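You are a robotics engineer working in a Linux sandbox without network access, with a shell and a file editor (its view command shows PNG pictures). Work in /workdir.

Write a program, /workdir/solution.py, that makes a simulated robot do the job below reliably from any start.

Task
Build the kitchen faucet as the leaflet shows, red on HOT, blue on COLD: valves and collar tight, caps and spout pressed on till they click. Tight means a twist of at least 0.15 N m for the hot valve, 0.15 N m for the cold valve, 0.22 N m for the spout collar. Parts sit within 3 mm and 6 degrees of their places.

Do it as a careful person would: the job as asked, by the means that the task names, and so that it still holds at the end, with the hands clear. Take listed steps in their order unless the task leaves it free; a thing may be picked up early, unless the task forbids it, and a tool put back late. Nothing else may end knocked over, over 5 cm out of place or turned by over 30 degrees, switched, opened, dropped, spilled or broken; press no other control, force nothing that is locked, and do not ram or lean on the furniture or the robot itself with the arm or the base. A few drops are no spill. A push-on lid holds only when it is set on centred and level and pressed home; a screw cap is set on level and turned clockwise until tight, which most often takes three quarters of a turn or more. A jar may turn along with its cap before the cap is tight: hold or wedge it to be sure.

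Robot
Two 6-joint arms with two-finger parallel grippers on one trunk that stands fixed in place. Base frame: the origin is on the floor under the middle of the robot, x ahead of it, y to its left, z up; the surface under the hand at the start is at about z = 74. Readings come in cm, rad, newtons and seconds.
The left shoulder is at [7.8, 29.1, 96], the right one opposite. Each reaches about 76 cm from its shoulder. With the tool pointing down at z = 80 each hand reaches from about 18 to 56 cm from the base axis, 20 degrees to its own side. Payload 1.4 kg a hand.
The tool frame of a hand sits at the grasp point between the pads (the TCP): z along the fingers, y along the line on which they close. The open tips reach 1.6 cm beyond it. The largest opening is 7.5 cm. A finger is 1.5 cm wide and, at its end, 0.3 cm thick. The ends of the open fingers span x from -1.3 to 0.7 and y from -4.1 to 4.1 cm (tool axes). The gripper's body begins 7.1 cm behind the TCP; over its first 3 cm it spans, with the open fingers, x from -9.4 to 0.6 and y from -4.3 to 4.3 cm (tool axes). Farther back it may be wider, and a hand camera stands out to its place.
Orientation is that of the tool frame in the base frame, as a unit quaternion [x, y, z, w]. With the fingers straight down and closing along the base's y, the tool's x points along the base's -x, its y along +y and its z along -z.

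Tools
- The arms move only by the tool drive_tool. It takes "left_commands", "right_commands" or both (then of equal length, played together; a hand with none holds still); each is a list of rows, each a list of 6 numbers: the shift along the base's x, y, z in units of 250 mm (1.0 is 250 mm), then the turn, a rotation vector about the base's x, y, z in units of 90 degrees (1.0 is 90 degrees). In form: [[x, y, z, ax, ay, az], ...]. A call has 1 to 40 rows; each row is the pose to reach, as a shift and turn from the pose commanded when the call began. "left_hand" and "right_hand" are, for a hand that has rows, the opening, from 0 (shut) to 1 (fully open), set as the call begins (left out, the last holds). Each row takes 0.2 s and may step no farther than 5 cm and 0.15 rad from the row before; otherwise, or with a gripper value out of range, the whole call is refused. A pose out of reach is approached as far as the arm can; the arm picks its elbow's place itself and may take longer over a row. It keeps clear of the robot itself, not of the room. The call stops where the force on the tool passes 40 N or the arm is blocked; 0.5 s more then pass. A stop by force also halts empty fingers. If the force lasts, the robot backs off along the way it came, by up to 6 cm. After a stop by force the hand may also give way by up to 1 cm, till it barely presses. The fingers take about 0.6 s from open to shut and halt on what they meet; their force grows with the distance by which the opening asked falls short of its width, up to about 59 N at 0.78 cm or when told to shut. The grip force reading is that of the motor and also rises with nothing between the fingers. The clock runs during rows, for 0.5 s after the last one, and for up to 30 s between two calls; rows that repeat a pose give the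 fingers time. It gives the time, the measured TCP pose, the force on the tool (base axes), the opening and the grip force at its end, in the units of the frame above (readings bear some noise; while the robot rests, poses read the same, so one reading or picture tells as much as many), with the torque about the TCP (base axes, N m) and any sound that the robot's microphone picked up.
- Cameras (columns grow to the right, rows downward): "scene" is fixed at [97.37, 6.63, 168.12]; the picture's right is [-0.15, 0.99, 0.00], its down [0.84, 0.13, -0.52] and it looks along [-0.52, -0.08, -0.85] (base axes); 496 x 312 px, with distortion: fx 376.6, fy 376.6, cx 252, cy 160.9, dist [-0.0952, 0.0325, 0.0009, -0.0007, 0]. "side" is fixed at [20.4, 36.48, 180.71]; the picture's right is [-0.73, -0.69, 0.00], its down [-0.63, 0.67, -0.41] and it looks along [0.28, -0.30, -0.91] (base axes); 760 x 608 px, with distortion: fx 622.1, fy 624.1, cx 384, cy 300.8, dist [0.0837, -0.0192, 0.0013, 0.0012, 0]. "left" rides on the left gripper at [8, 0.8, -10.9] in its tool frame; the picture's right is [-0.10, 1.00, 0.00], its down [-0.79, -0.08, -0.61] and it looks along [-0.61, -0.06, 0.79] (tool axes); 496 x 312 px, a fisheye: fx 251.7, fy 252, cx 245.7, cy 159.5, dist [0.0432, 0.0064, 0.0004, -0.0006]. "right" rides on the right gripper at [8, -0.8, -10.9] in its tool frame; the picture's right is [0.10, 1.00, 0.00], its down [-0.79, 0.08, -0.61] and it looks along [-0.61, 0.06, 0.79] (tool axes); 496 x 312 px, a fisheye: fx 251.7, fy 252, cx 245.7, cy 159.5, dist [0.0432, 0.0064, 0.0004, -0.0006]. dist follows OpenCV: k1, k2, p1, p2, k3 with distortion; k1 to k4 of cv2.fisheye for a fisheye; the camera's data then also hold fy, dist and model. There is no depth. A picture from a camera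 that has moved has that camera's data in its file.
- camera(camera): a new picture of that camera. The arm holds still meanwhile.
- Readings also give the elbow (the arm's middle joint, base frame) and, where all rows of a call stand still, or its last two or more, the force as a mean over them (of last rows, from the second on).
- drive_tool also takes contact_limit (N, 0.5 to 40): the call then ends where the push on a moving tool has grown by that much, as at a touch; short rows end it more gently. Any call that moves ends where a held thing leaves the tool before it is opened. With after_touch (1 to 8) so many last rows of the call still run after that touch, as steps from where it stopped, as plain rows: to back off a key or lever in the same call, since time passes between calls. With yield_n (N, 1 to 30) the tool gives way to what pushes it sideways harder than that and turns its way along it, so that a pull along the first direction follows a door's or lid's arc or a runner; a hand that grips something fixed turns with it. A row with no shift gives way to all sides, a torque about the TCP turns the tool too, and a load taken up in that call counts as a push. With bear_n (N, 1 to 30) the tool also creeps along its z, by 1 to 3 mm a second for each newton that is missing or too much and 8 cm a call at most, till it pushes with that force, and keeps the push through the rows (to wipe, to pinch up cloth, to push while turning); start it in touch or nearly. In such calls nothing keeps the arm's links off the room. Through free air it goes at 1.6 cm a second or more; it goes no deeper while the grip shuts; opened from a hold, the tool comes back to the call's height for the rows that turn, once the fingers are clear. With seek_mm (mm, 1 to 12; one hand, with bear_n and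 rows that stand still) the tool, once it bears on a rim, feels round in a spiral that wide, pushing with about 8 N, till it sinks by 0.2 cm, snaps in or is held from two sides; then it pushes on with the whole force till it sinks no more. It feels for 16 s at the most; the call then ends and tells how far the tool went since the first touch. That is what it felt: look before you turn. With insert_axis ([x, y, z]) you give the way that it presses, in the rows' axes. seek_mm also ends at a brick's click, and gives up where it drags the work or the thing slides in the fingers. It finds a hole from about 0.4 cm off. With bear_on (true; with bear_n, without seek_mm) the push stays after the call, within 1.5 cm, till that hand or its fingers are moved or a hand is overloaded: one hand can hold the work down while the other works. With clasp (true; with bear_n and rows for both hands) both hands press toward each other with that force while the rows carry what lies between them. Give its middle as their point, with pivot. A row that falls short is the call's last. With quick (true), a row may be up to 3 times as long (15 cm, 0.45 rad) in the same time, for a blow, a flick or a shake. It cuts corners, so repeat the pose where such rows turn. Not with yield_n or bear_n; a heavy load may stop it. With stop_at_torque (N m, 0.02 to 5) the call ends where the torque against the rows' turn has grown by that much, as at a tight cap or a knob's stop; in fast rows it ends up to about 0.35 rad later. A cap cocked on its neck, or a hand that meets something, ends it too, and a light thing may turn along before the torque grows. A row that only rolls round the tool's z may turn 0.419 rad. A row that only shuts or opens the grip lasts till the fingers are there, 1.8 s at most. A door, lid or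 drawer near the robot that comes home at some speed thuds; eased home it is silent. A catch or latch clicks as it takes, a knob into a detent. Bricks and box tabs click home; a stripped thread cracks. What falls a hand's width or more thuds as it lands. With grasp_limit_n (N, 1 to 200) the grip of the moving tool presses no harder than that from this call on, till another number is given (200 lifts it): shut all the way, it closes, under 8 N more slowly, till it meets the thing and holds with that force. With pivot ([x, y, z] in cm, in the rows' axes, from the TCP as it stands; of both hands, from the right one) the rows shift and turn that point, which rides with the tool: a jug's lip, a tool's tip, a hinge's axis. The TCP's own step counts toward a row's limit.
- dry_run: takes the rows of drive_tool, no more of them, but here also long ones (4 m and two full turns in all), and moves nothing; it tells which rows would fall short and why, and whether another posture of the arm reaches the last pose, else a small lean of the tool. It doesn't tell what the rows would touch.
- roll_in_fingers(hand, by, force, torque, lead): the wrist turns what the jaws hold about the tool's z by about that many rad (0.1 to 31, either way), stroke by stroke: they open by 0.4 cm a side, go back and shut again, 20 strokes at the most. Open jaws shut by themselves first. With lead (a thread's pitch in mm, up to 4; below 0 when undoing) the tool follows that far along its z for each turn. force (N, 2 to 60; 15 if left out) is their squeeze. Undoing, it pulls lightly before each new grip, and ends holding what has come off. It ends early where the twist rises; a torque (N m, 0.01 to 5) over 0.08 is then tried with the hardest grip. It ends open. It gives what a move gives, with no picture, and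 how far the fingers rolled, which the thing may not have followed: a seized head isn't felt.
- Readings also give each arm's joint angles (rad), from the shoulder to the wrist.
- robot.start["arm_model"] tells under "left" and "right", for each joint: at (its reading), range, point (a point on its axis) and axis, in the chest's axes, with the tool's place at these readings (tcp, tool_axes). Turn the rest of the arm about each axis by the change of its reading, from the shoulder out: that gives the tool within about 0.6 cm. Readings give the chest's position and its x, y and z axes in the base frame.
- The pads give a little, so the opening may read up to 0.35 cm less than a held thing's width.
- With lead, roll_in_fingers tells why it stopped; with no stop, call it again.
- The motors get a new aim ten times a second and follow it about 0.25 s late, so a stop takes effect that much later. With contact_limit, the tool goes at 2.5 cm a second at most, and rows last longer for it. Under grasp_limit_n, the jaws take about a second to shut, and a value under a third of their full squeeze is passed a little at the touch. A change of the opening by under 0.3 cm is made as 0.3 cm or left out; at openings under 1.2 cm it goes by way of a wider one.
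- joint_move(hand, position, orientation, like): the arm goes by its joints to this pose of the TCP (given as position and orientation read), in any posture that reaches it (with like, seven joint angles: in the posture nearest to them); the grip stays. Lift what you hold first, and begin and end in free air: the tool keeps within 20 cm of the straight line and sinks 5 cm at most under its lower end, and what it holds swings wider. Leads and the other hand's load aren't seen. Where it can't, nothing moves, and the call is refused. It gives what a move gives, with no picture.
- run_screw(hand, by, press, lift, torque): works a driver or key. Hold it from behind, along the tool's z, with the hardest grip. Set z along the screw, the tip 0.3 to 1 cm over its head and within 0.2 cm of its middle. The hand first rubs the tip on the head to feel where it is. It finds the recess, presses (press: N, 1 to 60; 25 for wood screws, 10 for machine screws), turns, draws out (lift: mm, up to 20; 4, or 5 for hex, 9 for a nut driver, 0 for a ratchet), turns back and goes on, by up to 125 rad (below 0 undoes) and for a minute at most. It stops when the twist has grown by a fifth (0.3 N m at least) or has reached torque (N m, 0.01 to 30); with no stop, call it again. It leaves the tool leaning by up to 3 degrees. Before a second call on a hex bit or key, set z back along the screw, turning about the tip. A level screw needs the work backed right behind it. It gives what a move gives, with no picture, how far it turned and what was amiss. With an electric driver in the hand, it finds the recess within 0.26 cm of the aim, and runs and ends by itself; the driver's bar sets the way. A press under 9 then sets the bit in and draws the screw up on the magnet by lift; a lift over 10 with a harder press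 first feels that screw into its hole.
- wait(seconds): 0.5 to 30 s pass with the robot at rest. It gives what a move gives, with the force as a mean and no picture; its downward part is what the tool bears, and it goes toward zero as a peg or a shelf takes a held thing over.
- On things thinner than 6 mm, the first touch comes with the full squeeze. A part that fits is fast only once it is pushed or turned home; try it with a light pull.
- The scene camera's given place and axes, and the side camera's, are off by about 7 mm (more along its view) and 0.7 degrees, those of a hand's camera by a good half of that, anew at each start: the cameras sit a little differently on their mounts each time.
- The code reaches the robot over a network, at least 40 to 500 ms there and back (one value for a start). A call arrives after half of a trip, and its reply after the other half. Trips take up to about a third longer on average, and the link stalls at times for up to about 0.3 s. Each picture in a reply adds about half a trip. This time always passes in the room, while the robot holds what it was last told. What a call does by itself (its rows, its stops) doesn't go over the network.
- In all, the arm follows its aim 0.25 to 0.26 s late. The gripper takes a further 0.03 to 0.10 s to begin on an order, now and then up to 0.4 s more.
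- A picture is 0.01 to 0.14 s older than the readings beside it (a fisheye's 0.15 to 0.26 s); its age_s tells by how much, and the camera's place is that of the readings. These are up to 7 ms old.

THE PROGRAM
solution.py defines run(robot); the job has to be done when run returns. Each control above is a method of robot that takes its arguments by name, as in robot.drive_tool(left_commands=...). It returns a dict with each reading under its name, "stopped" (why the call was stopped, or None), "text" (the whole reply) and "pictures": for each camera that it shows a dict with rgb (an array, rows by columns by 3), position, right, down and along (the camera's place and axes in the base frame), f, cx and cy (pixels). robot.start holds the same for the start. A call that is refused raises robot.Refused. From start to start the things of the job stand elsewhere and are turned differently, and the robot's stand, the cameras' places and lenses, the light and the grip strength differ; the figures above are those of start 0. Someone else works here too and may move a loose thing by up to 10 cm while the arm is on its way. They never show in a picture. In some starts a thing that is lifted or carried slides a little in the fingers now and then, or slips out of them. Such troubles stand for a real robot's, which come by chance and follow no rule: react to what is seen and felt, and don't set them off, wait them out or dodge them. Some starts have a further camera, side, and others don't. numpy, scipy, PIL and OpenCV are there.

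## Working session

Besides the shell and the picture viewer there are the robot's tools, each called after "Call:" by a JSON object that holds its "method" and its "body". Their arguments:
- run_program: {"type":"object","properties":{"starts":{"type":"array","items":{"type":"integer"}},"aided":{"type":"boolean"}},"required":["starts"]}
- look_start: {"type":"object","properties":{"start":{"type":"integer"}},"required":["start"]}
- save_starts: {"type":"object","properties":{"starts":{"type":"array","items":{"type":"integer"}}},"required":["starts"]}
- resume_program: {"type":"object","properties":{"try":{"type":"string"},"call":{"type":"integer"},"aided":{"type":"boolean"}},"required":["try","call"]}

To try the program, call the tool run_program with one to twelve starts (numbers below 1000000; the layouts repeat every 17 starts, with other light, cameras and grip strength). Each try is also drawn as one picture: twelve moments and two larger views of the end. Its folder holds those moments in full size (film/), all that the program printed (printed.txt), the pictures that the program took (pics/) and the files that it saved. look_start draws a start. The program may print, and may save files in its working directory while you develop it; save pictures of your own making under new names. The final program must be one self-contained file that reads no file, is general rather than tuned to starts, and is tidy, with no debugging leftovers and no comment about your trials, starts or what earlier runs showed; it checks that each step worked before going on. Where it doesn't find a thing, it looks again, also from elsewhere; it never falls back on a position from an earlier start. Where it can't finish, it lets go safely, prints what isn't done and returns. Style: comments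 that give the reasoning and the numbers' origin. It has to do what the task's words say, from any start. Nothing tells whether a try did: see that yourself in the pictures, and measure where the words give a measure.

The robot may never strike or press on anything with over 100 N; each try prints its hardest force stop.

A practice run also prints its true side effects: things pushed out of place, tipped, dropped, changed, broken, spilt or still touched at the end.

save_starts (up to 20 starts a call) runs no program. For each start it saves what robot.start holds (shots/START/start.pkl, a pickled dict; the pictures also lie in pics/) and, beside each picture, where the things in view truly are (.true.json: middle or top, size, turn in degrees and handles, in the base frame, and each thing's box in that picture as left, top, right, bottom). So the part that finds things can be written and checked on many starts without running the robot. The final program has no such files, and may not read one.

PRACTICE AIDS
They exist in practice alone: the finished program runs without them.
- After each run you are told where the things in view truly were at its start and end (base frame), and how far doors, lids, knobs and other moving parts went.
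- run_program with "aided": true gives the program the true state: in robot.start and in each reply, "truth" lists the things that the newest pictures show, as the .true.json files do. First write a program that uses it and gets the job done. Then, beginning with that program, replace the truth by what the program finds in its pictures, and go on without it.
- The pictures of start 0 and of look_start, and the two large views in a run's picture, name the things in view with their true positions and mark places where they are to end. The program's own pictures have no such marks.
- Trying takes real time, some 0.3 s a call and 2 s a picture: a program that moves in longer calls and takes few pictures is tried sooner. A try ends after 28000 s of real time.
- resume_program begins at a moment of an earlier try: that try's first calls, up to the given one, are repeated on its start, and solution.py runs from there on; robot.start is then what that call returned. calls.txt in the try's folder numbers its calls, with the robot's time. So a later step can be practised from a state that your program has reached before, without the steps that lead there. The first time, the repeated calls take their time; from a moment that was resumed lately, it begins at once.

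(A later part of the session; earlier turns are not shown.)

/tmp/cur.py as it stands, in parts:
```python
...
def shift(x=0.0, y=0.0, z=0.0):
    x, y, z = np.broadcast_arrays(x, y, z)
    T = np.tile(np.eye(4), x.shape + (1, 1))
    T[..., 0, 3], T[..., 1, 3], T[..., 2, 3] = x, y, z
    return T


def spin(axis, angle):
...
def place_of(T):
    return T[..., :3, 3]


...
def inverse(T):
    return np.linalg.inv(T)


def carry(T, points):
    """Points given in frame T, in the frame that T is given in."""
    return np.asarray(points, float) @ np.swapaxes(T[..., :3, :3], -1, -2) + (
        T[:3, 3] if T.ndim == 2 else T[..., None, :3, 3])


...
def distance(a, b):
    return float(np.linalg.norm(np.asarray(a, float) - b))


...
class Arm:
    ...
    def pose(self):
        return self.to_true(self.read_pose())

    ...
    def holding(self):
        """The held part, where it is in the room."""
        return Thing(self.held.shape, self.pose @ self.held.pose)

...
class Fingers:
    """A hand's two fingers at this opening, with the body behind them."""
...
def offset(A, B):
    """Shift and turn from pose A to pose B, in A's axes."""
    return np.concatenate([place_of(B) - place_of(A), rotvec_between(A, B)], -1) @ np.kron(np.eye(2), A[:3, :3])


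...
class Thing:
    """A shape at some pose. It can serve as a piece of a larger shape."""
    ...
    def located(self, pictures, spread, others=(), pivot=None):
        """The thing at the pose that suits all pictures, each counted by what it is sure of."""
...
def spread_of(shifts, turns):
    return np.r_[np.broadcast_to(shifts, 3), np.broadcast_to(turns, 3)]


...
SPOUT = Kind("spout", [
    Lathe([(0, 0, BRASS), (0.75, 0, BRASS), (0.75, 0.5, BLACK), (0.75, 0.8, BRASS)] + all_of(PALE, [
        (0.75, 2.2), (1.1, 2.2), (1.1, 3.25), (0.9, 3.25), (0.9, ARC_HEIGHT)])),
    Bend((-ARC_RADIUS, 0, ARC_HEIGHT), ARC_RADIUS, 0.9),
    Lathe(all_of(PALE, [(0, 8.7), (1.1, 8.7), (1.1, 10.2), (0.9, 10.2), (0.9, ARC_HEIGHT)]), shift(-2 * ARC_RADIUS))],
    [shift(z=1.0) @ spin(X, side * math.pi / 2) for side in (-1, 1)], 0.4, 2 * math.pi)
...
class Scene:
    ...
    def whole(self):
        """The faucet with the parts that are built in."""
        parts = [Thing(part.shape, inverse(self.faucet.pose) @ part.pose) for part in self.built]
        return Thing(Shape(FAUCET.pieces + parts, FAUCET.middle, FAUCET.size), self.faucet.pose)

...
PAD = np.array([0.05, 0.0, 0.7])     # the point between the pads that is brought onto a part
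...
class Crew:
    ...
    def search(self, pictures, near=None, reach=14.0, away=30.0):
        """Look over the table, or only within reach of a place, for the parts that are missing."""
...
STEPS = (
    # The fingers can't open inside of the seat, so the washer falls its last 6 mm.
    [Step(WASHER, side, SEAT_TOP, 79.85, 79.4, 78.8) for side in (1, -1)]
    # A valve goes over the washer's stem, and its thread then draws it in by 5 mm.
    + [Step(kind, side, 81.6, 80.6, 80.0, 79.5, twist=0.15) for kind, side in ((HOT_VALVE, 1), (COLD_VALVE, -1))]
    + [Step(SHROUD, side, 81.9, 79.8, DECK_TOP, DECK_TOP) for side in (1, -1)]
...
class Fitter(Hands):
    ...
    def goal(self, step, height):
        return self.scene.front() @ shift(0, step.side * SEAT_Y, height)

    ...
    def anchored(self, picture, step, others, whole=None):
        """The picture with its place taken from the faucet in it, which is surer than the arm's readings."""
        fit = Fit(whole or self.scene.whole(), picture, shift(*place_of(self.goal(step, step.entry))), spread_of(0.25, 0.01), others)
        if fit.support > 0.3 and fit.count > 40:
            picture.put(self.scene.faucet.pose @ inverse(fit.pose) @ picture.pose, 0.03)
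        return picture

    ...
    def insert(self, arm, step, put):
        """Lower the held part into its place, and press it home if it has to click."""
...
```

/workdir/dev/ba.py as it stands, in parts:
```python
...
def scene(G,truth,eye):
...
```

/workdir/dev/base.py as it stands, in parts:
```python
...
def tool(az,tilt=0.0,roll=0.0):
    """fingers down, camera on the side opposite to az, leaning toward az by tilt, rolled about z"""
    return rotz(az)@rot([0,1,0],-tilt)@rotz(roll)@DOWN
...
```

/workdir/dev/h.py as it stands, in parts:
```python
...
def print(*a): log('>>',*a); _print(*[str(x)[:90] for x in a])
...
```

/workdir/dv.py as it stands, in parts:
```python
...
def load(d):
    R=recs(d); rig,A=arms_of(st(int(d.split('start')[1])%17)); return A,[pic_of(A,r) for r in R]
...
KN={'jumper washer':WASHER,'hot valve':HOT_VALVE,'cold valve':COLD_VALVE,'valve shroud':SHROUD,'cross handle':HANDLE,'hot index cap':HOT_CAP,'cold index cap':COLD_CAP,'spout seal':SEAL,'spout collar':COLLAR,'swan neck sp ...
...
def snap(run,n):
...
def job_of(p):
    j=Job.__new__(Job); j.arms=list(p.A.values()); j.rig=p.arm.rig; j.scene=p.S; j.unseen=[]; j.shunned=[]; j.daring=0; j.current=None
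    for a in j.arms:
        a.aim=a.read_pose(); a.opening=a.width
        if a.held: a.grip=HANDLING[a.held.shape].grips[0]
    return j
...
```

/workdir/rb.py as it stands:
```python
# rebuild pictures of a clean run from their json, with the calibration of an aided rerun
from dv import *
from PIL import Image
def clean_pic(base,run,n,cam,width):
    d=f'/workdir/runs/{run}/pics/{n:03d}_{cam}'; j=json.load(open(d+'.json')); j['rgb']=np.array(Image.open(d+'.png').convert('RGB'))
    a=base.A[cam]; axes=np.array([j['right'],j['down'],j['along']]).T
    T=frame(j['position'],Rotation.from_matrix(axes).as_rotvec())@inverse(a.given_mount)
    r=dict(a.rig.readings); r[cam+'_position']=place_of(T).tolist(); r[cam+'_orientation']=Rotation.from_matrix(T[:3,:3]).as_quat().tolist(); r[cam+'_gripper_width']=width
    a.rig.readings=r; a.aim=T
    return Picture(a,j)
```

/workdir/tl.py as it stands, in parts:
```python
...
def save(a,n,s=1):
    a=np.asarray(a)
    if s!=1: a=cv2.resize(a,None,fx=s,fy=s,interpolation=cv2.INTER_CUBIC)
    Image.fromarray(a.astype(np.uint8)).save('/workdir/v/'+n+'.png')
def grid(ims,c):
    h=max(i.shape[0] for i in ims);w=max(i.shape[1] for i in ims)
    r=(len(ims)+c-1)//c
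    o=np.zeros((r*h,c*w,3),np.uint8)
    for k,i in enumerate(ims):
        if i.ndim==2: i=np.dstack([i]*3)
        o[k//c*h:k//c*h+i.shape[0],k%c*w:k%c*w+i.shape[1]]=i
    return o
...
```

```bash
cd /workdir && sed -n 1,115p src/55_parts.py | cut -c1-220; sed -n 55,125p src/65_grips.py | cut -c1-200
```

```text
# ------------------------------------------------------------------ the loose parts

# A part's frame has its origin in the middle of its foot and its z upward, as it is built in.
# Its shape (cm) was measured in close pictures.

def lying(height, tilt=math.pi / 2):
    """A part's pose at rest on level 0, its foot's middle at height, tilted toward x."""
    return shift(z=height) @ spin(Y, tilt)


def upside_down(length):
    return lying(length, math.pi)


PATTERN_HEIGHTS = np.array([0.25, 0.45, 1.1, 2.0, 3.0, 4.5])


class Kind(Shape):
    """One kind of part. It can rest standing or in the given poses, and looks the same after a
    turn by period about its axis. Edge fits of it usually find that share of its edges."""

    def __init__(self, name, pieces, rests, usual, period=0.0):
        self.name, self.usual, self.period = name, usual, period
        axis = np.arange(-14, 4, 0.2)
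        points = np.stack(np.meshgrid(axis, axis[axis > -4], np.arange(0.1, 18, 0.2)), -1).reshape(-1, 3)
        self.body = points[np.any([piece.contains(points) for piece in pieces], axis=0)]
        self.points = self.body[np.unique(np.round(self.body / 0.5), axis=0, return_index=True)[1]]      # one in each half centimetre
        middle = (self.body.min(0) + self.body.max(0)) / 2
        super().__init__(pieces, middle, np.linalg.norm(self.body - middle, axis=1).max())
        self.rests = [shift(*-carry(rest, self.middle)[:2]) @ rest for rest in [np.eye(4)] + rests]
        self.reversible = any(rest[2, 2] < -0.99 for rest in rests)      # its ends are easily mistaken
        self.patterns = [(rest, self.pattern(rest)) for rest in self.rests if rest[2, 2] > -0.99]

    def pattern(self, rest):
        """Pattern rows for the part at rest: its colours inside of it, and not in a rim round it."""
        axis = np.arange(-round(self.size + 1.5), round(self.size + 1.5) + 0.1, CELL)
        heights = PATTERN_HEIGHTS[PATTERN_HEIGHTS < carry(rest, self.body)[:, 2].max()]
        grid = np.stack(np.meshgrid(axis, axis, heights, indexing="ij"), -1)
        local, material = carry(inverse(rest), grid), np.full(grid.shape[:3], -1)
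        for piece in self.pieces:
            inside = piece.contains(local)
            material[inside] = piece.material_at(local[inside])
        away = ndimage.distance_transform_edt((material < 0).all(-1), CELL)
        rim = grid[(away > 0.4) & (away < 1.3)].reshape(-1, 3)
        material[material == MIRROR] = -1 if abs(rest[2, 2]) > 0.9 else PALE
        materials, counts = np.unique(material[(material >= 0) & (material != BORE)], return_counts=True)
        rows = []
        for each, share in zip(materials, np.sqrt(counts) / np.sqrt(counts).sum()):
            mine = grid[material == each]
            for points, weight in ((mine, share), (rim[np.isin(rim[:, 2], mine[:, 2])], -share)):
                rows.append(np.c_[points, np.tile([each, weight / len(points)], (len(points), 1))])
        return np.concatenate(rows)

    def yaws(self, rest):
        """The turns about the vertical that make a difference in this rest."""
        upright = abs(rest[2, 2]) > 0.99
        return np.arange(0, max(self.period if upright else 2 * math.pi, 0.1) - 0.01, math.radians(15))


def all_of(material, corners):
    return [(r, z, material) for r, z in corners]


def valve(name, colour):
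    corners = np.arange(6) * math.pi / 3 + math.pi / 6
    return Kind(name, [
        Lathe(all_of(BRASS, [(0, 0), (0.82, 0), (0.82, 0.77)])),
        Prism(1.5 * np.c_[np.cos(corners), np.sin(corners)], 0.77, 2.32, BRASS),
        Lathe([(0.97, 2.32, BRASS), (0.97, 2.7, colour)] + all_of(BRASS, [
            (0.97, 3.4), (0.82, 3.7), (0.35, 3.7), (0.35, 6.7), (0, 6.7)]))], [lying(1.3)], 0.5, math.pi / 3)


def cap(name, colour, usual):
    outline = [(0.4, 0.9, BORE)] + all_of(colour, [(0.4, 0), (0.97, 0), (0.97, 1.17), (0, 1.5)])
    return Kind(name, [Lathe(outline)], [lying(0.97), upside_down(1.5)], usual)


WASHER = Kind("washer", [Lathe(all_of(BLACK, [(0, 0), (0.92, 0)]) + all_of(BRASS, [
    (0.92, 0.38), (0.92, 0.52), (0.27, 0.52), (0.27, 2.8), (0, 2.8)]))], [lying(1.03, math.radians(106))], 0.55)
# Of a washer in its dark seat only the stem shows, and not by its colour.
WASHER_STEM = Shape([Lathe(all_of(PALE, [(0.27, 0.52), (0.27, 2.8), (0, 2.8)]))], WASHER.middle, WASHER.size)
HOT_VALVE, COLD_VALVE = valve("hot valve", RED), valve("cold valve", BLUE)
SHROUD = Kind("shroud", [Lathe([(1.75, 1.0, BORE)] + all_of(MIRROR, [(1.75, 0), (2.1, 0)]) + all_of(PALE, [
    (2.1, 3.78), (1.52, 4.68), (1.2, 5.2), (0.42, 5.2), (0.42, 4.9)]))],
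    [lying(2.1), upside_down(5.2)], 0.43)
# Other parts have the same colours on their heads; a shroud then shows a pale rim round a dark bore.
SHROUD.patterns.append((SHROUD.rests[-1], np.concatenate([
    ring(0, 1.6, 5.2, BLACK, 0.5), ring(1.7, 2.15, 5.2, PALE, 0.5), ring(2.5, 3.4, 5.2, BLACK, -0.5), ring(2.5, 3.4, 5.2, PALE, -0.5)])))
BALL = [(0.38, 2.06), (0.62, 2.38), (0.62, 2.78), (0.3, 3.0), (0, 3.0)]
BAR = all_of(PALE, [(r, -z) for r, z in BALL[::-1]] + BALL)
HANDLE = Kind("handle", [Lathe(all_of(PALE, [(0.44, 0.3), (0.44, 0), (1.18, 0), (1.18, 1.6), (0.44, 1.6), (0.44, 1.3)]))]
              + [Lathe(BAR, shift(z=0.8) @ spin(axis, math.pi / 2)) for axis in (X, Y)], [], 0.38, math.pi / 2)
HOT_CAP, COLD_CAP = cap("hot cap", RED, 0.75), cap("cold cap", BLUE, 0.52)
SEAL = Kind("seal", [Lathe(all_of(BLACK, [(1.07, 0.25), (1.07, 0), (1.7, 0), (1.7, 0.5), (1.07, 0.5), (1.07, 0.25)]))], [], 0.6)
COLLAR = Kind("collar", [Lathe([(0.95, 1.0, BORE)] + all_of(PALE, [
    (0.95, 0), (1.6, 0), (1.7, 0.07), (1.7, 1.58), (1.62, 1.65), (1.62, 2.53), (1.62, 4.73), (1.55, 4.8)])
    + [(0.96, 4.8, BORE), (0.96, 3.8)])], [lying(1.7), upside_down(4.8)], 0.38)
# On end, its side mirrors whatever it stands on, but its rim stays pale.
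COLLAR.patterns.append((COLLAR.rests[0], np.concatenate([
    ring(1.05, 1.65, 4.8, PALE, 1.0), ring(2.0, 3.0, 4.8, PALE, -0.7), ring(0, 0.8, 4.8, PALE, -0.3)])))
ARC_HEIGHT, ARC_RADIUS = 10.7, 5.5
SPOUT = Kind("spout", [
    Lathe([(0, 0, BRASS), (0.75, 0, BRASS), (0.75, 0.5, BLACK), (0.75, 0.8, BRASS)] + all_of(PALE, [
        (0.75, 2.2), (1.1, 2.2), (1.1, 3.25), (0.9, 3.25), (0.9, ARC_HEIGHT)])),
    Bend((-ARC_RADIUS, 0, ARC_HEIGHT), ARC_RADIUS, 0.9),
    Lathe(all_of(PALE, [(0, 8.7), (1.1, 8.7), (1.1, 10.2), (0.9, 10.2), (0.9, ARC_HEIGHT)]), shift(-2 * ARC_RADIUS))],
    [shift(z=1.0) @ spin(X, side * math.pi / 2) for side in (-1, 1)], 0.4, 2 * math.pi)
SPOUT_CORE = np.r_[[(0, 0, z) for z in (0.3, 1.2, 1.8, *range(3, 11))],      # along its middle line, the brass foot first
                   carry(shift(-ARC_RADIUS, 0, ARC_HEIGHT) @ spin(Y, -np.arange(0, 3.5, 0.18)), [(ARC_RADIUS, 0, 0)])[:, 0]]
SPIGOT = Shape(SPOUT.pieces[:1], (0, 0, 1.5), 1.5)      # the spout's straight piece, as a thing round its foot
COLOURS = {WASHER: [BRASS], HOT_VALVE: [BRASS, RED], COLD_VALVE: [BRASS, BLUE], HOT_CAP: [RED], COLD_CAP: [BLUE], SEAL: [BLACK]}
SHOWY = [*COLOURS, SPOUT]      # the kinds that can be made out in any pose
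PARTS = [WASHER, WASHER, HOT_VALVE, COLD_VALVE, SHROUD, SHROUD, HANDLE, HANDLE, HOT_CAP, COLD_CAP, SEAL, COLLAR, SPOUT]
def on_arc(angle, turn):
    """A grip on the spout's arc, angle from its top toward the outlet. The farther it is from
    the foot, the more the push that seats the spout twists it in the fingers."""
    lever = ARC_RADIUS * (1 + math.sin(angle))
    return Grip(shift(-lever, 0, ARC_HEIGHT + ARC_RADIUS * math.cos(angle)) @ spin(Z, turn), 1.8, (lever / 9) ** 2)


def across_arc(angle, turn):
    """A grip in the plane of the spout's arc, to move it when it lies with its stem in a tight place."""
    return Grip(shift(-ARC_RADIUS, 0, ARC_HEIGHT) @ spin(Y, -angle) @ shift(z=ARC_RADIUS) @ spin(X, turn), 1.8, 2.0, builds=False)


def by_wall(side, builds):
    """The soft seal only stays round if it is pinched by its wall, with one fingertip in its hole.
    It is offered to its post with its free side low and a little beyond, to hook in behind that.
    A hand that leans far reaches farther, but can't do this."""
    return Grip(shift(0, 1.385 * side, 1.1), 0.63, builds=builds, tilts=(-0.01, 0.55) if builds else (0.55, 0.95),
                offer=shift(y=-0.25 * side) @ spin(X, 0.18 * side))


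def valve_handling(kind):
    return Handling(kind, [Grip(shift(z=5.1), 0.7), Grip(shift(z=1.55), 2.9, 0.7, builds=False), end_to_end(6.7, 2.5)],
                    solids=[drum(np.eye(4), 1.5, 0, 3.7), drum(np.eye(4), 0.7, 3.7, 6.7)])


def cap_handling(kind):
    """A cap is put on held high, or the fingertips would land on the handle before it clicks."""
    return Handling(kind, [Grip(shift(z=1.35), 1.94), Grip(shift(z=0.5), 1.94, 0.5, builds=False), end_to_end(1.5, 3.0)])


HANDLING = {each.kind: each for each in [
    Handling(WASHER, [Grip(shift(z=2.25), 0.54), Grip(shift(z=0.5), 1.84, 1.0, builds=False)]),
    valve_handling(HOT_VALVE), valve_handling(COLD_VALVE),
    Handling(SHROUD, [Grip(shift(z=2.3), 4.2), end_to_end(5.2, 3.0)]),
    # A handle is held by two opposite balls; in a tight place, by the nearest one alone.
    Handling(HANDLE, [Grip(shift(z=0.8), 6.0)] + [Grip(shift(-2.58, 0, 0.8) @ spin(Z, turn), 1.24, 1.5, builds=False, tilts=(0.0, 1.1))
                                                  for turn in (-0.35, 0.0, 0.35)], alike=4),
    cap_handling(HOT_CAP), cap_handling(COLD_CAP),
    Handling(SEAL, [by_wall(side, builds) for builds in (True, False) for side in (-1, 1)]
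             + [Grip(shift(z=0.9), 3.4, 2.0, builds=False, give=3.0)]),
    Handling(COLLAR, [Grip(shift(z=3.3), 3.3), end_to_end(4.8, 1.5)]),
    Handling(SPOUT, [on_arc(angle, 0) for angle in (-0.6, -0.15, 0.35, 0.8)] + [on_arc(-0.6, math.pi)]
             + [Grip(shift(z=6.5) @ spin(Z, turn), 1.8, 1.5) for turn in (-math.pi / 2, math.pi / 2)]
             + [across_arc(angle, turn) for angle in (-1.2, -0.3, 0.7) for turn in (-math.pi / 2, math.pi / 2)], alike=1,
             solids=[drum(np.eye(4), 1.1, 0, 13), block(shift(-ARC_RADIUS), 6.4, 0.9, 13, 17.1),
                     drum(shift(-2 * ARC_RADIUS), 1.1, 8.7, 13)])]}


def solids_of(things):
    return [solid for thing in things for solid in placed(thing.pose, HANDLING[thing.shape].solids)]


def upright(pose):
    return abs(pose[2, 2]) > 0.8


def lift_off(tools):
    """The shift that takes a part off the table: straight up, but outward too where the shelf is over the hand."""
    near = np.clip((SHELF_FRONT + 5.0 - tools[..., 0, 3, None]) / 3, 0, 1)
    return 3.0 * UP + near * [3.0, 0.0, -1.0]


# ------------------------------------------------------------------ choosing a way

class Move:
    """A part's way from one place to the next: the tool's poses where it takes it and lets go,
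    and the pose in which it then rests, which is None if that is its place in the faucet.
    risk is the share of the cost that lies in taking it."""

    def __init__(self, cost=np.inf, arm=None, grip=None, pick=None, put=None, rest=None, risk=np.inf):
        self.cost, self.arm, self.grip, self.pick, self.put, self.rest, self.risk = cost, arm, grip, pick, put, rest, risk
```

```bash
cd /workdir && grep -h "measure" runs/040_start*/log.txt | head -8 | cut -c1-260; for r in 028 029 030 031 032 033 034 035 036 037 038 039 040 041 043; do echo -n "$r $(cat runs/${r}_start*/log.txt 2>/dev/null | grep -c 'measure pic') $(cat runs/${r}_start*/log.txt 2>/dev/null | grep 'measure pic' | grep -vc 'no truth'); "; done; grep -h "measure SETBACK" runs/0[34]*/log.txt | cut -c1-150
```

```text
[25 46s]    measure pic 5 d 0.12 off [-0.01  0.05] z 82.94 hold [ 0.02 -1.35  1.75] ['0.58/120 0.50/58', '0.56/118 0.52/58'] err [0.03 0.   0.04] tilt 10/10 true [38.6, -5.2, 83.1] yaw 166.0
[30 51s]    measure pic 7 d 0.17 off [-0.11 -0.04] z 81.74 hold [ 0.06 -1.27  1.7 ] ['0.56/118 0.52/54'] err [0.03 0.02 0.13] tilt 10/10 true [38.5, -5.3, 81.8] yaw 166.0
[131 229s]    measure pic 21 d 0.18 off [ 0.2 -0.1] z 84.38 hold [ 0.47 -0.06  4.  ] ['0.39/282 0.33/125', '0.37/279 0.34/130'] err [-0.06 -0.04  0.38] tilt 2/0 true [38.7, -5.1, 86.4] yaw 30.0
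[136 235s]    measure pic 23 d 0.23 off [0.28 0.19] z 81.24 hold [ 0.38 -0.06  4.2 ] ['0.41/280 0.40/129'] err [ 0.07 -0.01  0.14] tilt 0/2 true [38.7, -4.8, 83.5] yaw 30.0
[367 737s]    measure pic 51 d 1.05 off [-0.04  0.63] z 85.45 hold [ 6.49 -0.21  3.01] ['0.48/328 0.52/204 0.32/219', '0.44/114 0.29/91'] err [-0.02  0.03  0.07] tilt 3/3 true [33.1, -5.3, 93.9] yaw -85.0
[375 751s]    measure pic 54 d 0.16 off [0.28 0.17] z 84.12 hold [ 6.52 -0.1   3.02] ['0.35/86 0.45/116'] err [ 0.18 -0.03  0.08] tilt 2/2 true [33.2, -5.2, 92.6] yaw -89.0
[29 48s]    measure pic 5 d 0.26 off [-0.03  0.56] z 83.27 hold [-0.15  1.54  1.62] ['0.60/98 0.50/61', '0.59/98 0.51/61'] err [0.07 0.06 0.06] tilt 10/10 true [43.2, -4.3, 83.4] yaw -177.0
[34 52s]    measure pic 7 d 0.11 off [-0.03  0.13] z 81.57 hold [-0.1   1.54  1.61] ['0.58/95 0.51/58'] err [0.07 0.04 0.07] tilt 10/10 true [43.2, -4.7, 81.7] yaw -177.0
028 326 326; 029 345 345; 030 63 63; 031 332 332; 032 218 218; 033 0 0; 034 0 0; 035 375 375; 036 310 310; 037 0 0; 038 0 0; 039 0 0; 040 77 77; 041 49 49; 043 59 59; 
```

```bash
cd /workdir && cat > dev/m1.py <<'E'
# old against new in-hand measuring, on the recorded measurements
from dv import *
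import re
def events():
    out=[]
    for d in sorted(glob.glob('runs/0[234]*_start*')):
        if int(d[5:8])<28 or not os.path.exists(d+'/log.txt'): continue
        for l in open(d+'/log.txt'):
            m=re.search(r"measure pic (\d+) d (\S+).*?(\['.*'\]) err \[(.*?)\] tilt (\d+)/(\d+)",l)
            if m:
                sups=eval(m[3]); n=len(sups[0].split()) 
                out.append(dict(run=d[5:],pic=int(m[1]),d=float(m[2]),sups=sups,err=np.array(m[4].split(),float),tilt=(int(m[5]),int(m[6]))))
    return out
def load_event(e):
    last=snap(e['run'],e['pic']); arm=[a for a in last.A.values() if a.held]
    if len(arm)!=1: return None
    arm=arm[0]; ns=[e['pic']]
    while snap(e['run'],ns[0]).arm.name!=arm.name: ns.insert(0,ns[0]-1)
    P=[snap(e['run'],n) for n in ns]; j=job_of(last)
    steps=[s for s in STEPS if s.kind is arm.held.shape]; step=min(steps,key=lambda s:distance(place_of(j.goal(s,80)),arm.holding().middle))
    held,fingers=arm.holding(),Fingers(arm.width,arm.pose)
    P=[j.anchored(p,step,[held,fingers]) for p in P]
    c=[t for p in P for t in p.truth or [] if KN.get(t['name']) is step.kind]
    t=min(c,key=lambda t:distance(carry(last.G,t['centre']),held.middle)) if c else None
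    return j,arm,step,P,t,last.G
E
python3 - <<'E'
exec(open('dev/m1.py').read())
E=events(); print(len(E))
big_=[e for e in E if np.linalg.norm(e['err'][:2])>.35 or abs(e['err'][2])>.6 or abs(e['tilt'][0]-e['tilt'][1])>8 or e['d']>1.3]
print(len(big_))
for e in big_: print(e['run'],e['pic'],e['d'],e['sups'],e['err'],e['tilt'])
E
```

```text
2154
81
028_start27 149 0.22 ['0.58/111 0.23/74'] [ 0.46  0.46 -0.09] (10, 10)
028_start31 183 0.77 ['0.40/182 0.32/140 0.31/126', '0.40/224 0.23/136 0.31/123'] [ 0.09  0.38 -0.06] (3, 1)
028_start31 210 0.27 ['0.46/194 0.34/156 0.42/149'] [ 0.02  0.35 -0.02] (1, 3)
029_start36 168 0.66 ['0.45/178 0.39/154 0.36/181'] [ 0.04  0.45 -0.23] (2, 3)
029_start36 171 0.13 ['0.45/177 0.30/174 0.36/151'] [-0.02  0.45 -0.26] (1, 3)
029_start36 183 0.24 ['0.46/175 0.36/182 0.42/161'] [ 0.    0.41 -0.2 ] (1, 4)
029_start38 168 0.62 ['0.26/105 0.38/74', '0.33/104 0.39/71'] [0.47 0.03 0.14] (3, 1)
029_start38 247 0.45 ['0.43/123 0.47/135 0.42/137'] [-0.18  0.39  0.2 ] (1, 1)
029_start38 250 0.1 ['0.46/122 0.37/159 0.50/134'] [-0.16  0.35  0.29] (1, 1)
029_start39 190 0.23 ['0.29/261 0.19/93', '0.32/256 0.22/101'] [-0.38  0.04  0.08] (1, 0)
029_start39 192 0.26 ['0.33/268 0.15/95'] [-0.44 -0.03  0.14] (2, 0)
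029_start40 136 0.83 ['0.27/98 0.42/61', '0.24/95 0.15/58'] [-0.01 -0.12 -0.17] (17, 29)
029_start40 138 0.26 ['0.30/110 0.41/58'] [ 0.11 -0.05 -0.23] (10, 19)
029_start40 140 0.1 ['0.34/111 0.47/58'] [ 0.05 -0.07 -0.21] (10, 19)
029_start40 151 0.39 ['0.46/221 0.25/123', '0.48/227 0.28/123'] [ 0.32 -0.16  0.29] (1, 1)
029_start42 358 2.32 ['0.22/285 0.22/156 0.24/147', '0.29/238 0.21/162 0.29/154'] [ 0.14 -2.08 -0.73] (7, 7)
029_start42 361 0.44 ['0.26/214 0.27/153 0.25/165'] [ 0.3  -2.29 -0.15] (1, 0)
029_start42 364 0.37 ['0.23/210 0.21/171 0.29/153'] [ 0.21 -2.3   0.05] (1, 1)
029_start42 367 0.34 ['0.23/235 0.26/155 0.16/173'] [ 0.13 -2.3   0.38] (1, 1)
029_start42 370 1.3 ['0.26/251 0.19/162 0.13/167', '0.23/264 0.30/172 0.27/171'] [ 0.05 -1.79 -0.42] (3, 0)
029_start42 373 0.24 ['0.31/238 0.20/151 0.22/176'] [ 0.42 -1.56 -0.58] (1, 2)
029_start42 376 0.08 ['0.26/268 0.25/172 0.22/152', '0.28/258 0.25/175 0.27/150'] [ 0.34 -1.6  -0.58] (1, 3)
029_start42 379 0.32 ['0.29/264 0.23/149 0.19/175'] [ 0.41 -1.46 -0.84] (2, 3)
029_start42 382 0.28 ['0.27/266 0.20/173 0.26/151'] [ 0.49 -1.45 -0.68] (1, 4)
029_start42 385 0.15 ['0.28/266 0.27/151 0.22/175'] [ 0.41 -1.49 -0.64] (1, 4)
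029_start42 388 0.15 ['0.29/269 0.25/172 0.23/159', '0.29/269 0.24/177 0.23/159'] [ 0.41 -1.52 -0.7 ] (1, 3)
029_start42 391 0.25 ['0.27/268 0.27/150 0.23/171'] [ 0.43 -1.31 -0.65] (1, 3)
029_start42 394 0.27 ['0.28/264 0.22/169 0.29/148'] [ 0.33 -1.23 -0.66] (1, 3)
029_start42 397 0.5 ['0.32/257 0.23/153 0.22/170'] [ 0.35 -1.11 -0.98] (2, 3)
030_start57 45 1.4 ['0.40/115 0.27/71', '0.59/110 0.51/72'] [ 0.11 -0.03  0.06] (17, 17)
031_start66 141 0.26 ['0.70/107 0.41/55', '0.73/110 0.42/56'] [-0.01  0.04 -0.16] (10, 172)
031_start66 143 0.02 ['0.67/110 0.44/52'] [-0.02  0.02 -0.11] (10, 172)
031_start67 217 0.34 ['0.49/210 0.25/113', '0.49/210 0.28/108'] [ 0.35 -0.2   0.15] (2, 1)
031_start68 84 0.41 ['0.37/153 0.36/71', '0.35/157 0.36/71'] [ 0.33 -0.24  0.08] (3, 2)
031_start69 138 0.21 ['0.47/226 0.23/103', '0.47/214 0.16/111'] [0.28 0.21 0.11] (1, 1)
031_start71 168 0.26 ['0.48/214 0.29/110', '0.47/215 0.42/105'] [ 0.37 -0.02  0.04] (1, 1)
031_start73 98 0.1 ['0.34/248 0.22/101'] [-0.39 -0.06  0.18] (0, 1)
032_start78 207 1.49 ['0.24/133 0.40/61', '0.54/105 0.25/59'] [ 0.49  0.51 -0.09] (23, 23)
032_start78 209 0.05 ['0.53/107 0.15/57'] [ 0.71  0.71 -0.01] (10, 10)
032_start86 298 0.16 ['0.37/190 0.53/226 0.47/239', '0.59/128 0.56/129'] [ 0.07 -0.38 -0.18] (0, 0)
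035_start88 183 0.26 ['0.55/126 0.42/105'] [-0.03  0.45 -0.08] (0, 1)
035_start90 184 0.79 ['0.51/206 0.44/228 0.40/253', '0.51/128 0.53/128'] [-0.03 -0.35 -0.12] (1, 2)
035_start91 226 0.36 ['0.50/222 0.23/130', '0.50/222 0.23/130'] [ 0.37 -0.3   0.16] (3, 2)
035_start91 228 0.07 ['0.50/220 0.29/123'] [ 0.27 -0.35  0.13] (2, 1)
035_start95 156 0.25 ['0.60/106 0.42/56'] [ 0.29  0.29 -0.1 ] (10, 10)
035_start97 120 0.93 ['0.14/313 0.21/121 0.30/121', '0.38/324 0.06/101 0.21/116'] [1.38 0.48 0.18] (2, 4)
035_start97 126 0.41 ['0.39/301 0.27/86 0.25/126'] [0.41 0.1  0.15] (1, 3)
035_start97 152 0.3 ['0.39/298 0.28/91', '0.39/294 0.34/95'] [ 0.11  0.02 -0.07] (2, 180)
035_start97 154 0.26 ['0.38/298 0.30/95'] [ 0.05  0.03 -0.02] (1, 178)
035_start97 156 0.1 ['0.40/299 0.30/96'] [ 0.05  0.06 -0.02] (1, 177)
036_start103 219 0.09 ['0.53/208 0.31/106'] [-0.03  0.35  0.09] (1, 1)
036_start104 140 0.46 ['0.32/291 0.40/103', '0.33/291 0.43/94'] [ 0.09  0.1  -0.03] (1, 180)
036_start104 142 0.09 ['0.32/295 0.45/96'] [ 0.1   0.14 -0.08] (1, 179)
036_start108 189 0.25 ['0.39/279 0.29/108', '0.41/275 0.32/105'] [-0.09 -0.    0.03] (3, 179)
036_start108 191 0.19 ['0.39/280 0.32/110'] [-0.01  0.03 -0.01] (0, 177)
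036_start109 138 0.39 ['0.36/287 0.27/111', '0.37/292 0.28/113'] [ 0.06 -0.06 -0.07] (0, 179)
036_start109 140 0.28 ['0.39/292 0.26/112'] [-0.03  0.   -0.1 ] (3, 179)
036_start109 142 0.24 ['0.37/289 0.30/113'] [ 0.1  -0.04 -0.11] (1, 177)
036_start109 208 0.17 ['0.55/207 0.39/110', '0.56/207 0.42/113'] [ 0.06 -0.37  0.08] (3, 2)
036_start109 210 0.14 ['0.48/208 0.50/107'] [ 0.08 -0.51  0.13] (1, 1)
036_start110 142 0.33 ['0.35/272 0.25/106', '0.36/278 0.24/107'] [-0.36 -0.01 -0.01] (2, 1)
036_start99 147 0.19 ['0.34/262 0.25/99', '0.36/269 0.28/99'] [ 0.06 -0.03  0.03] (0, 180)
036_start99 149 0.21 ['0.37/264 0.28/95'] [ 0.09 -0.03 -0.03] (2, 180)
040_start89 40 1.54 ['0.35/310 0.57/202 0.34/190', '0.55/113 0.36/88'] [-0.11  0.95 -0.02] (5, 5)
040_start89 43 0.37 ['0.43/82 0.47/113'] [-0.07  0.84  0.16] (2, 0)
040_start89 46 0.24 ['0.43/113 0.47/85'] [-0.06  0.68  0.06] (1, 2)
040_start90 60 0.61 ['0.29/313 0.21/167 0.33/167', '0.23/122 0.24/92'] [ 0.05  0.51 -1.42] (2, 4)
040_start90 63 0.27 ['0.22/91 0.23/117'] [ 0.07  0.47 -1.27] (0, 2)
040_start90 66 0.71 ['0.26/124 0.27/89'] [ 0.64  0.54 -1.11] (2, 2)
040_start90 69 0.46 ['0.26/89 0.27/123'] [ 0.74  0.88 -0.93] (2, 1)
040_start90 72 1.76 ['0.33/293 0.37/216 0.22/210', '0.46/121 0.27/79'] [ 0.7   1.18 -0.03] (7, 10)
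040_start91 7 0.25 ['0.57/109 0.37/71'] [ 0.26 -0.24  0.04] (11, 11)
041_start103 102 0.46 ['0.45/349 0.50/165 0.45/190', '0.42/130 0.30/97'] [-0.31 -0.42  0.16] (2, 3)
041_start105 45 0.19 ['0.44/208 0.51/199 0.49/189', '0.49/127 0.51/106'] [ 0.21 -0.31  0.04] (2, 1)
041_start93 88 1.27 ['0.27/357 0.38/224 0.47/213', '0.34/117 0.47/105'] [ 0.24 -0.69  0.05] (13, 15)
041_start93 91 0.19 ['0.49/103 0.37/104'] [-0.15 -0.8  -0.12] (2, 7)
041_start93 94 2.1 ['0.30/347 0.25/225 0.39/228', '0.28/105 0.48/136'] [ 0.1  -1.11  0.13] (3, 5)
041_start93 97 0.6 ['0.47/122 0.43/128'] [ 0.01 -0.77 -0.04] (2, 4)
041_start93 100 0.19 ['0.39/129 0.48/126'] [-0.04 -0.61 -0.04] (1, 2)
043_start135 181 0.27 ['0.48/224 0.21/121', '0.48/224 0.21/120'] [ 0.59 -0.08  0.06] (2, 1)
043_start135 183 0.13 ['0.45/221 0.23/115'] [ 0.42 -0.06  0.08] (2, 1)
```

```bash
cd /workdir && cat > dev/m2.py <<'E'
exec(open('dev/m1.py').read())
def combined(s):
    v=[tuple(map(float,x.split('/'))) for x in s.split()]; return sum(a*b for a,b in v)/(sum(b for a,b in v)+5)
k=int(sys.argv[1]); out=[]
E=[e for e in events() if min(combined(s) for s in e['sups'])<0.47]
for e in E[k::2]:
    try: r=load_event(e)
    except Exception as x: continue
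    if r is None: continue
    j,arm,step,P,t,G=r; held,fingers=arm.holding(),Fingers(arm.width,arm.pose)
    pivot,others=arm.pose@shift(*PAD),[j.scene.whole(),fingers]
    first=held.located(P,spread_of((0.2,0.15,0.2),(0.012,0.025,0.02)),others,pivot)
    def row(s): return (s.support/step.kind.usual,offset(pivot,s.pose@inverse(held.pose)@pivot),None if t is None else s.middle-carry(G,t['centre']),[(f.support,f.count) for f in s.fits],s.pose)
    e.update(kind=step.kind.name,first=row(first),hyp={})
    if first.support<0.85*step.kind.usual:
        swing=0.2 if step.kind.size>1.4 else 0.04
        for dx,dz,sw in itertools.product((0,.8,-.8),(0,.9,1.8,-.9),(0,.3,-.3)):
            s=Thing(step.kind,pivot@shift(dx,0,dz)@spin(Y,sw)@inverse(pivot)@held.pose).located(P,spread_of((0.5,0.15,0.5),(0.03,swing,0.1)),others,pivot)
            e['hyp'][dx,dz,sw]=row(s)
    out.append(e); pickle.dump(out,open(f'v/m2_{k}.pkl','wb'))
E
python3 - <<'E'
exec(open('dev/m1.py').read())
def combined(s):
    v=[tuple(map(float,x.split('/'))) for x in s.split()]; return sum(a*b for a,b in v)/(sum(b for a,b in v)+5)
print(len([e for e in events() if min(combined(s) for s in e['sups'])<0.47]))
E
cat dev/par.sh; (OMP_NUM_THREADS=1 PYTHONPATH=. python3 dev/m2.py 0 > /tmp/m0.log 2>&1 &) ; (OMP_NUM_THREADS=1 PYTHONPATH=. python3 dev/m2.py 1 > /tmp/m1.log 2>&1 &); sleep 45; python3 -c "
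import pickle; print([len(pickle.load(open(f'/workdir/v/m2_{k}.pkl','rb'))) for k in (0,1)])"; cat /tmp/m0.log
```

```text
1583
(OMP_NUM_THREADS=1 python3 - "range(0,${2:-12},2)" < dev/$1.py > /tmp/a.txt 2>&1 &  OMP_NUM_THREADS=1 python3 - "range(1,${2:-12},2)" < dev/$1.py > /tmp/b.txt 2>&1; wait); cat /tmp/a.txt /tmp/b.txt
Traceback (most recent call last):
  File "/workdir/dev/m2.py", line 1, in <module>
    exec(open('dev/m1.py').read())
    ~~~~^^^^^^^^^^^^^^^^^^^^^^^^^^
  File "<string>", line 2, in <module>
  File "/workdir/dv.py", line 3, in <module>
    from tl import st,tr,save,grid,lab,big
  File "/workdir/tl.py", line 1, in <module>
    import pickle,json,numpy as np,cv2,glob,os
ModuleNotFoundError: No module named 'cv2'Traceback (most recent call last):
  File "<string>", line 2, in <module>
    import pickle; print([len(pickle.load(open(f'/workdir/v/m2_{k}.pkl','rb'))) for k in (0,1)])
                                          ~~~~^^^^^^^^^^^^^^^^^^^^^^^^^^^^^^^
FileNotFoundError: [Errno 2] No such file or directory: '/workdir/v/m2_0.pkl'
```

```bash
cd /workdir && ls runs/042_start135/pics | grep png | tail -60 | tr '\n' ' '; cat runs/042_start135/printed.txt; grep -n "SOCKET\|spout_board\|SPOUT_BOARD" src/*.py | cut -c1-200; sed -n 690,730p runs/042_start143/calls.txt | cut -c1-100 | tail -3
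```

```text
658_left.png 660_right.png 666_left.png 669_left.png 672_left.png 679_left.png 681_right.png 684_left.png 686_right.png 713_left.png 715_right.png 719_right.png 722_right.png 725_right.png 733_right.png 735_left.png 738_right.png 741_left.png 770_right.png 772_left.png 776_right.png 779_right.png 783_right.png 792_right.png 794_left.png 797_right.png 799_left.png 802_right.png 804_left.png 824_right.png 826_left.png 830_left.png 833_left.png 837_left.png 846_left.png 848_right.png 851_left.png 853_right.png 868_left.png 870_right.png 874_right.png 877_right.png 881_right.png 891_right.png 893_left.png 896_right.png 898_left.png 917_right.png 919_left.png 923_left.png 926_left.png 930_left.png 947_left.png 949_right.png 952_left.png 954_right.png 980_left.png 982_right.png 987_left.png 990_left.png Setback: the hot cap doesn't sit well
Setback: the spout doesn't sit well
Giving up: no spout was found
Not done: spout
src/60_scene.py:14:SOCKET = shift(6.4, -3.0)
src/60_scene.py:15:SPOUT_BOARD = [block(np.eye(4), 10, 7.5, TABLE, BOARD_TOP), drum(SOCKET, 1.5, BOARD_TOP, 77.2),
src/60_scene.py:110:        self.spout_board = self.valve_board = self.leaflet = None
src/60_scene.py:162:                + placed(self.spout_board, SPOUT_BOARD) + placed(self.valve_board, VALVE_BOARD))
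src/60_scene.py:167:                + placed(self.spout_board, SPOUT_BOARD[1:2]) + [SHELF] + self.built)
src/60_scene.py:180:        for solid in (placed(self.spout_board, SPOUT_BOARD[:1]) + placed(self.valve_board, VALVE_BOARD[:1])
src/60_scene.py:205:        self.spout_board = view.best(board_pattern(SPOUT_BOARD), HALF_TURN, free, least, self.spout_board)
src/60_scene.py:206:        free &= ~over(placed(self.spout_board, SPOUT_BOARD), view.grid, 3)
src/60_scene.py:234:        if SPOUT in kinds and self.spout_board is not None:     # its chrome hardly shows, but its socket is known
src/60_scene.py:235:            guesses += [Thing(SPOUT, self.spout_board @ spin(Z, yaw) @ raised(SOCKET, BOARD_TOP)) for yaw in (0, math.pi)]
src/70_crew.py:138:            self.unseen[:1] if self.scene.spout_board is None else [block(self.scene.spout_board, 11, 9, 0, 93)])
728 1122.6 s drive_tool
729 1123.7 s wait
730 1123.7 s camera
```

```bash
cd /workdir && sed -i 's/^E=\[e for e in events.*/E=[e for e in events() if min(combined(s) for s in e["sups"])<0.33 or e["d"]>0.7 or np.abs(e["err"]).max()>0.45]/' dev/m2.py && (OMP_NUM_THREADS=1 python3 - 0 < dev/m2.py > /tmp/m0.log 2>&1 &) ; cd /workdir; (OMP_NUM_THREADS=1 python3 - 1 < dev/m2.py > /tmp/m1.log 2>&1 &); python3 - <<'E'
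from rb import *
b=snap('043_start135',96)
ims=[]
for n,c in ((923,'left'),(926,'left'),(930,'left'),(947,'left'),(949,'right'),(952,'left'),(954,'right'),(980,'left'),(982,'right')):
    p=clean_pic(b,'042_start135',n,c,7.5); print(n,c,place_of(p.tool).round(2),p.tool[:3,2].round(2),p.tool[:3,1].round(2))
    ims.append(lab(p.rgb.copy(),f'{n} {c}'))
import glob
print(sorted(os.path.basename(f) for f in glob.glob('runs/042_start135/pics/1???_*.png')))
E
sed -n 1,30p src/60_scene.py; tail -5 runs/042_start135/calls.txt; ls runs/042_start135/film
```

```text
923 left [32.61 -4.15 81.74] [ 0.04 -0.16 -0.99] [ 0.96  0.29 -0.01]
926 left [33.64 -3.14 82.01] [ 0.31  0.18 -0.93] [-0.5   0.87 -0.  ]
930 left [33.27 -0.52 79.62] [ 0.26 -0.27 -0.93] [ 0.71  0.71 -0.  ]
947 left [54.37  5.67 85.09] [ 0.41 -0.06 -0.91] [0.49 0.85 0.17]
949 right [47.81 -5.13 89.  ] [ 0.44  0.74 -0.5 ] [-0.86  0.52  0.01]
952 left [54.07  5.84 83.6 ] [ 0.47 -0.05 -0.88] [0.49 0.85 0.21]
954 right [47.8  -5.13 89.  ] [ 0.44  0.74 -0.5 ] [-0.86  0.52  0.01]
980 left [52.94  6.62 86.42] [ 0.46 -0.05 -0.89] [0.49 0.85 0.21]
982 right [47.8  -5.13 89.  ] [ 0.44  0.74 -0.5 ] [-0.86  0.52  0.01]
['1009_left.png', '1012_right.png', '1016_left.png', '1019_left.png', '1023_left.png', '1033_left.png', '1035_right.png', '1038_left.png', '1040_right.png', '1043_left.png', '1045_right.png', '1068_left.png', '1071_right.png', '1185_right.png', '1188_right.png', '1192_right.png', '1202_right.png', '1204_left.png', '1207_left.png', '1210_right.png', '1212_left.png', '1215_left.png', '1218_right.png', '1220_left.png', '1223_left.png', '1226_right.png', '1228_left.png', '1231_left.png', '1300_right.png', '1302_left.png', '1307_right.png', '1310_right.png', '1313_right.png', '1316_right.png', '1319_right.png', '1324_right.png',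 '1327_right.png', '1330_right.png', '1333_right.png', '1336_right.png', '1339_right.png', '1343_left.png', '1346_left.png', '1349_left.png', '1352_left.png', '1355_left.png', '1358_left.png', '1361_left.png', '1364_left.png', '1367_left.png', '1370_left.png', '1373_left.png', '1377_right.png', '1380_right.png', '1383_right.png', '1387_right.png', '1390_right.png', '1393_right.png', '1396_right.png', '1399_right.png', '1402_right.png', '1405_right.png', '1408_right.png', '1411_right.png', '1414_right.png', '1417_right.png', '1420_right.png', '1423_right.png', '1427_left.png', '1430_left.png', '1433_left.png', '1436_left.png', '1439_left.png', '1442_left.png', '1445_left.png', '1448_left.png', '1451_left.png', '1455_left.png', '1458_left.png', '1461_left.png', '1464_left.png', '1468_right.png', '1471_right.png', '1474_right.png', '1477_right.png', '1480_right.png', '1483_right.png', '1486_right.png', '1489_right.png', '1492_right.png', '1495_right.png', '1498_right.png', '1501_right.png', '1504_right.png', '1507_right.png', '1511_right.png', '1514_right.png', '1518_left.png', '1521_left.png', '1524_left.png', '1527_left.png', '1530_left.png', '1533_left.png', '1536_left.png', '1539_left.png', '1542_left.png', '1545_left.png', '1548_left.png', '1551_left.png', '1554_left.png', '1558_right.png', '1561_right.png', '1564_right.png']


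# ------------------------------------------------------------------ the scene

# The faucet is screwed to the table, so the table's edges, the walls at its left and back and
# the counter at its right, with the groceries on that, are measured from it.
TABLE_TOP = block(shift(7.0), 34.5, 48.5, 70.0, TABLE)
SURROUNDINGS = [block(shift(y=69.5), 80, 20, 0, 200), block(shift(63.0), 20, 80, 0, 200),
                block(shift(y=-69.5), 80, 20, 0, 92), block(shift(y=-77.0), 80, 20, 0, 112)]
FAUCET_STEPS = [block(np.eye(4), 5, 15, TABLE, BLOCK_TOP), DECK]
FAUCET_PIPES = [drum(pipe.pose, pipe.corners[1, 0], DECK_TOP, pipe.corners[:, 1].max()) for pipe in PIPES]
FAUCET_BRACKETS = block(np.eye(4), 1.3, 17.6, TABLE, 75.0)
BOARD_TOP = 75.0
SOCKET = shift(6.4, -3.0)
SPOUT_BOARD = [block(np.eye(4), 10, 7.5, TABLE, BOARD_TOP), drum(SOCKET, 1.5, BOARD_TOP, 77.2),
               block(shift(-5.8, 4.3), 2.3, 1.5, BOARD_TOP, 75.6)]
VALVE_BOARD = [block(np.eye(4), 4, 7, TABLE, BOARD_TOP)] + [drum(shift(y=y), 0.3, BOARD_TOP, 76.4) for y in (-3.5, 3.5)]
# The leaflet is an A3 sheet that leans back from its lower edge.
LEAFLET_LEAN = math.radians(27)
LEAFLET = Solid(shift(z=TABLE) @ spin(Y, LEAFLET_LEAN) @ shift(4.0, 0, 14.85), (4.0, 21.0, 14.85))
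UNDER_LEAFLET = [block(shift(15.0), 15, 21, 0, 1), block(shift(18.0), 12, 23, 0, 1)]      # with its struts
LEAFLET_PATTERN = np.concatenate(
    [patch(0, 20.5, TABLE + up, TOP, -0.25, at=(up * math.tan(LEAFLET_LEAN) + 0.3, 0)) for up in (0.5, 2.0, 4.0, 8.0)]
    + [patch(0.75, 20.5, TABLE, TOP, 0.7, at=(-1.25, 0))]
    + [patch(0.5, 0.75, TABLE + 0.5, TOP, 0.15, at=(0.5, y)) for y in (-22.25, 22.25)])
HALF_TURN = np.radians(np.arange(-90, 90, 3))


def over(solids, places, margin=0.0):
    """Which places (x, y) lie over or under one of the solids, or within margin of that."""
1491 2667.1 s camera
1492 2671.1 s drive_tool
1493 2672.3 s wait
1494 2672.7 s camera
1495 2699.8 s drive_tool
00_0s.png
01_48s.png
02_99s.png
03_253s.png
04_416s.png
05_649s.png
06_893s.png
07_1110s.png
08_1369s.png
09_1871s.png
10_2307s.png
11_2700s.png
```

```bash
cd /workdir && python3 - <<'E'
from rb import *
b=snap('043_start135',96)
ims=[]
for n,c in ((1185,'right'),(1188,'right'),(1192,'right'),(1202,'right'),(1204,'left'),(1207,'left'),(1210,'right'),(1212,'left'),(1215,'left')):
    p=clean_pic(b,'042_start135',n,c,7.5); print(n,c,place_of(p.tool).round(2),p.tool[:3,2].round(2),p.tool[:3,1].round(2))
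    ims.append(lab(p.rgb.copy(),f'{n} {c}'))
save(grid(ims,3),'s'); print(b.S.spout_board, [q.pose for q in b.S.loose if q.shape is SPOUT], b.S.faucet.pose[:3,3])
E
sed -n 1190,1225p runs/042_start135/calls.txt | tr '\n' ';'
```

```text
1185 right [ 48.1  -36.28  99.01] [ 0.53  0.38 -0.76] [-0.57  0.82  0.  ]
1188 right [ 48.86 -19.25  97.63] [ 0.52 -0.51 -0.68] [0.7  0.71 0.  ]
1192 right [ 54.46 -30.6   95.  ] [ 0.76  0.24 -0.61] [-0.31  0.95 -0.01]
1202 right [ 51.15   4.97 101.68] [ 0.79 -0.01 -0.61] [ 0.01  1.   -0.  ]
1204 left [51.83 16.58 91.86] [ 0.09 -0.86 -0.51] [ 0.99  0.11 -0.02]
1207 left [44.68 20.11 93.37] [ 0.41 -0.76 -0.51] [ 0.88  0.48 -0.01]
1210 right [ 51.23   5.21 100.97] [ 0.77 -0.02 -0.63] [ 0.02  1.   -0.  ]
1212 left [44.66 20.11 93.37] [ 0.41 -0.76 -0.51] [ 0.88  0.48 -0.01]
1215 left [51.9  16.57 91.94] [ 0.09 -0.86 -0.51] [ 0.99  0.11 -0.01]
[[  0.95  -0.31   0.    55.69]
 [  0.31   0.95   0.   -26.52]
 [  0.     0.     1.     0.  ]
 [  0.     0.     0.     1.  ]] [array([[  0.95,  -0.3 ,  -0.02,  62.87],
       [  0.3 ,   0.95,   0.02, -27.99],
       [  0.01,  -0.03,   1.  ,  74.94],
       [  0.  ,   0.  ,   0.  ,   1.  ]])] [54.1   5.03  0.  ]
1190 2096.3 s drive_tool;1191 2097.6 s drive_tool;1192 2098.8 s drive_tool;1193 2100.1 s drive_tool;1194 2101.3 s drive_tool;1195 2102.5 s drive_tool;1196 2103.8 s drive_tool;1197 2105.0 s drive_tool;1198 2106.3 s drive_tool;1199 2107.3 s drive_tool;1200 2110.5 s drive_tool;1201 2111.6 s drive_tool;1202 2112.8 s drive_tool;1203 2114.0 s drive_tool;1204 2115.2 s drive_tool;1205 2116.5 s drive_tool;1206 2117.7 s drive_tool;1207 2119.0 s drive_tool;1208 2120.2 s drive_tool;1209 2121.4 s drive_tool;1210 2122.7 s drive_tool;1211 2123.9 s drive_tool;1212 2125.2 s drive_tool;1213 2126.4 s drive_tool;1214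 2127.6 s drive_tool;1215 2128.8 s drive_tool;1216 2130.1 s drive_tool;1217 2131.3 s drive_tool;1218 2132.6 s drive_tool;1219 2133.8 s drive_tool;1220 2135.1 s drive_tool;1221 2136.4 s drive_tool;1222 2137.6 s drive_tool;1223 2138.8 s drive_tool;1224 2140.0 s drive_tool;1225 2141.2 s drive_tool;
```

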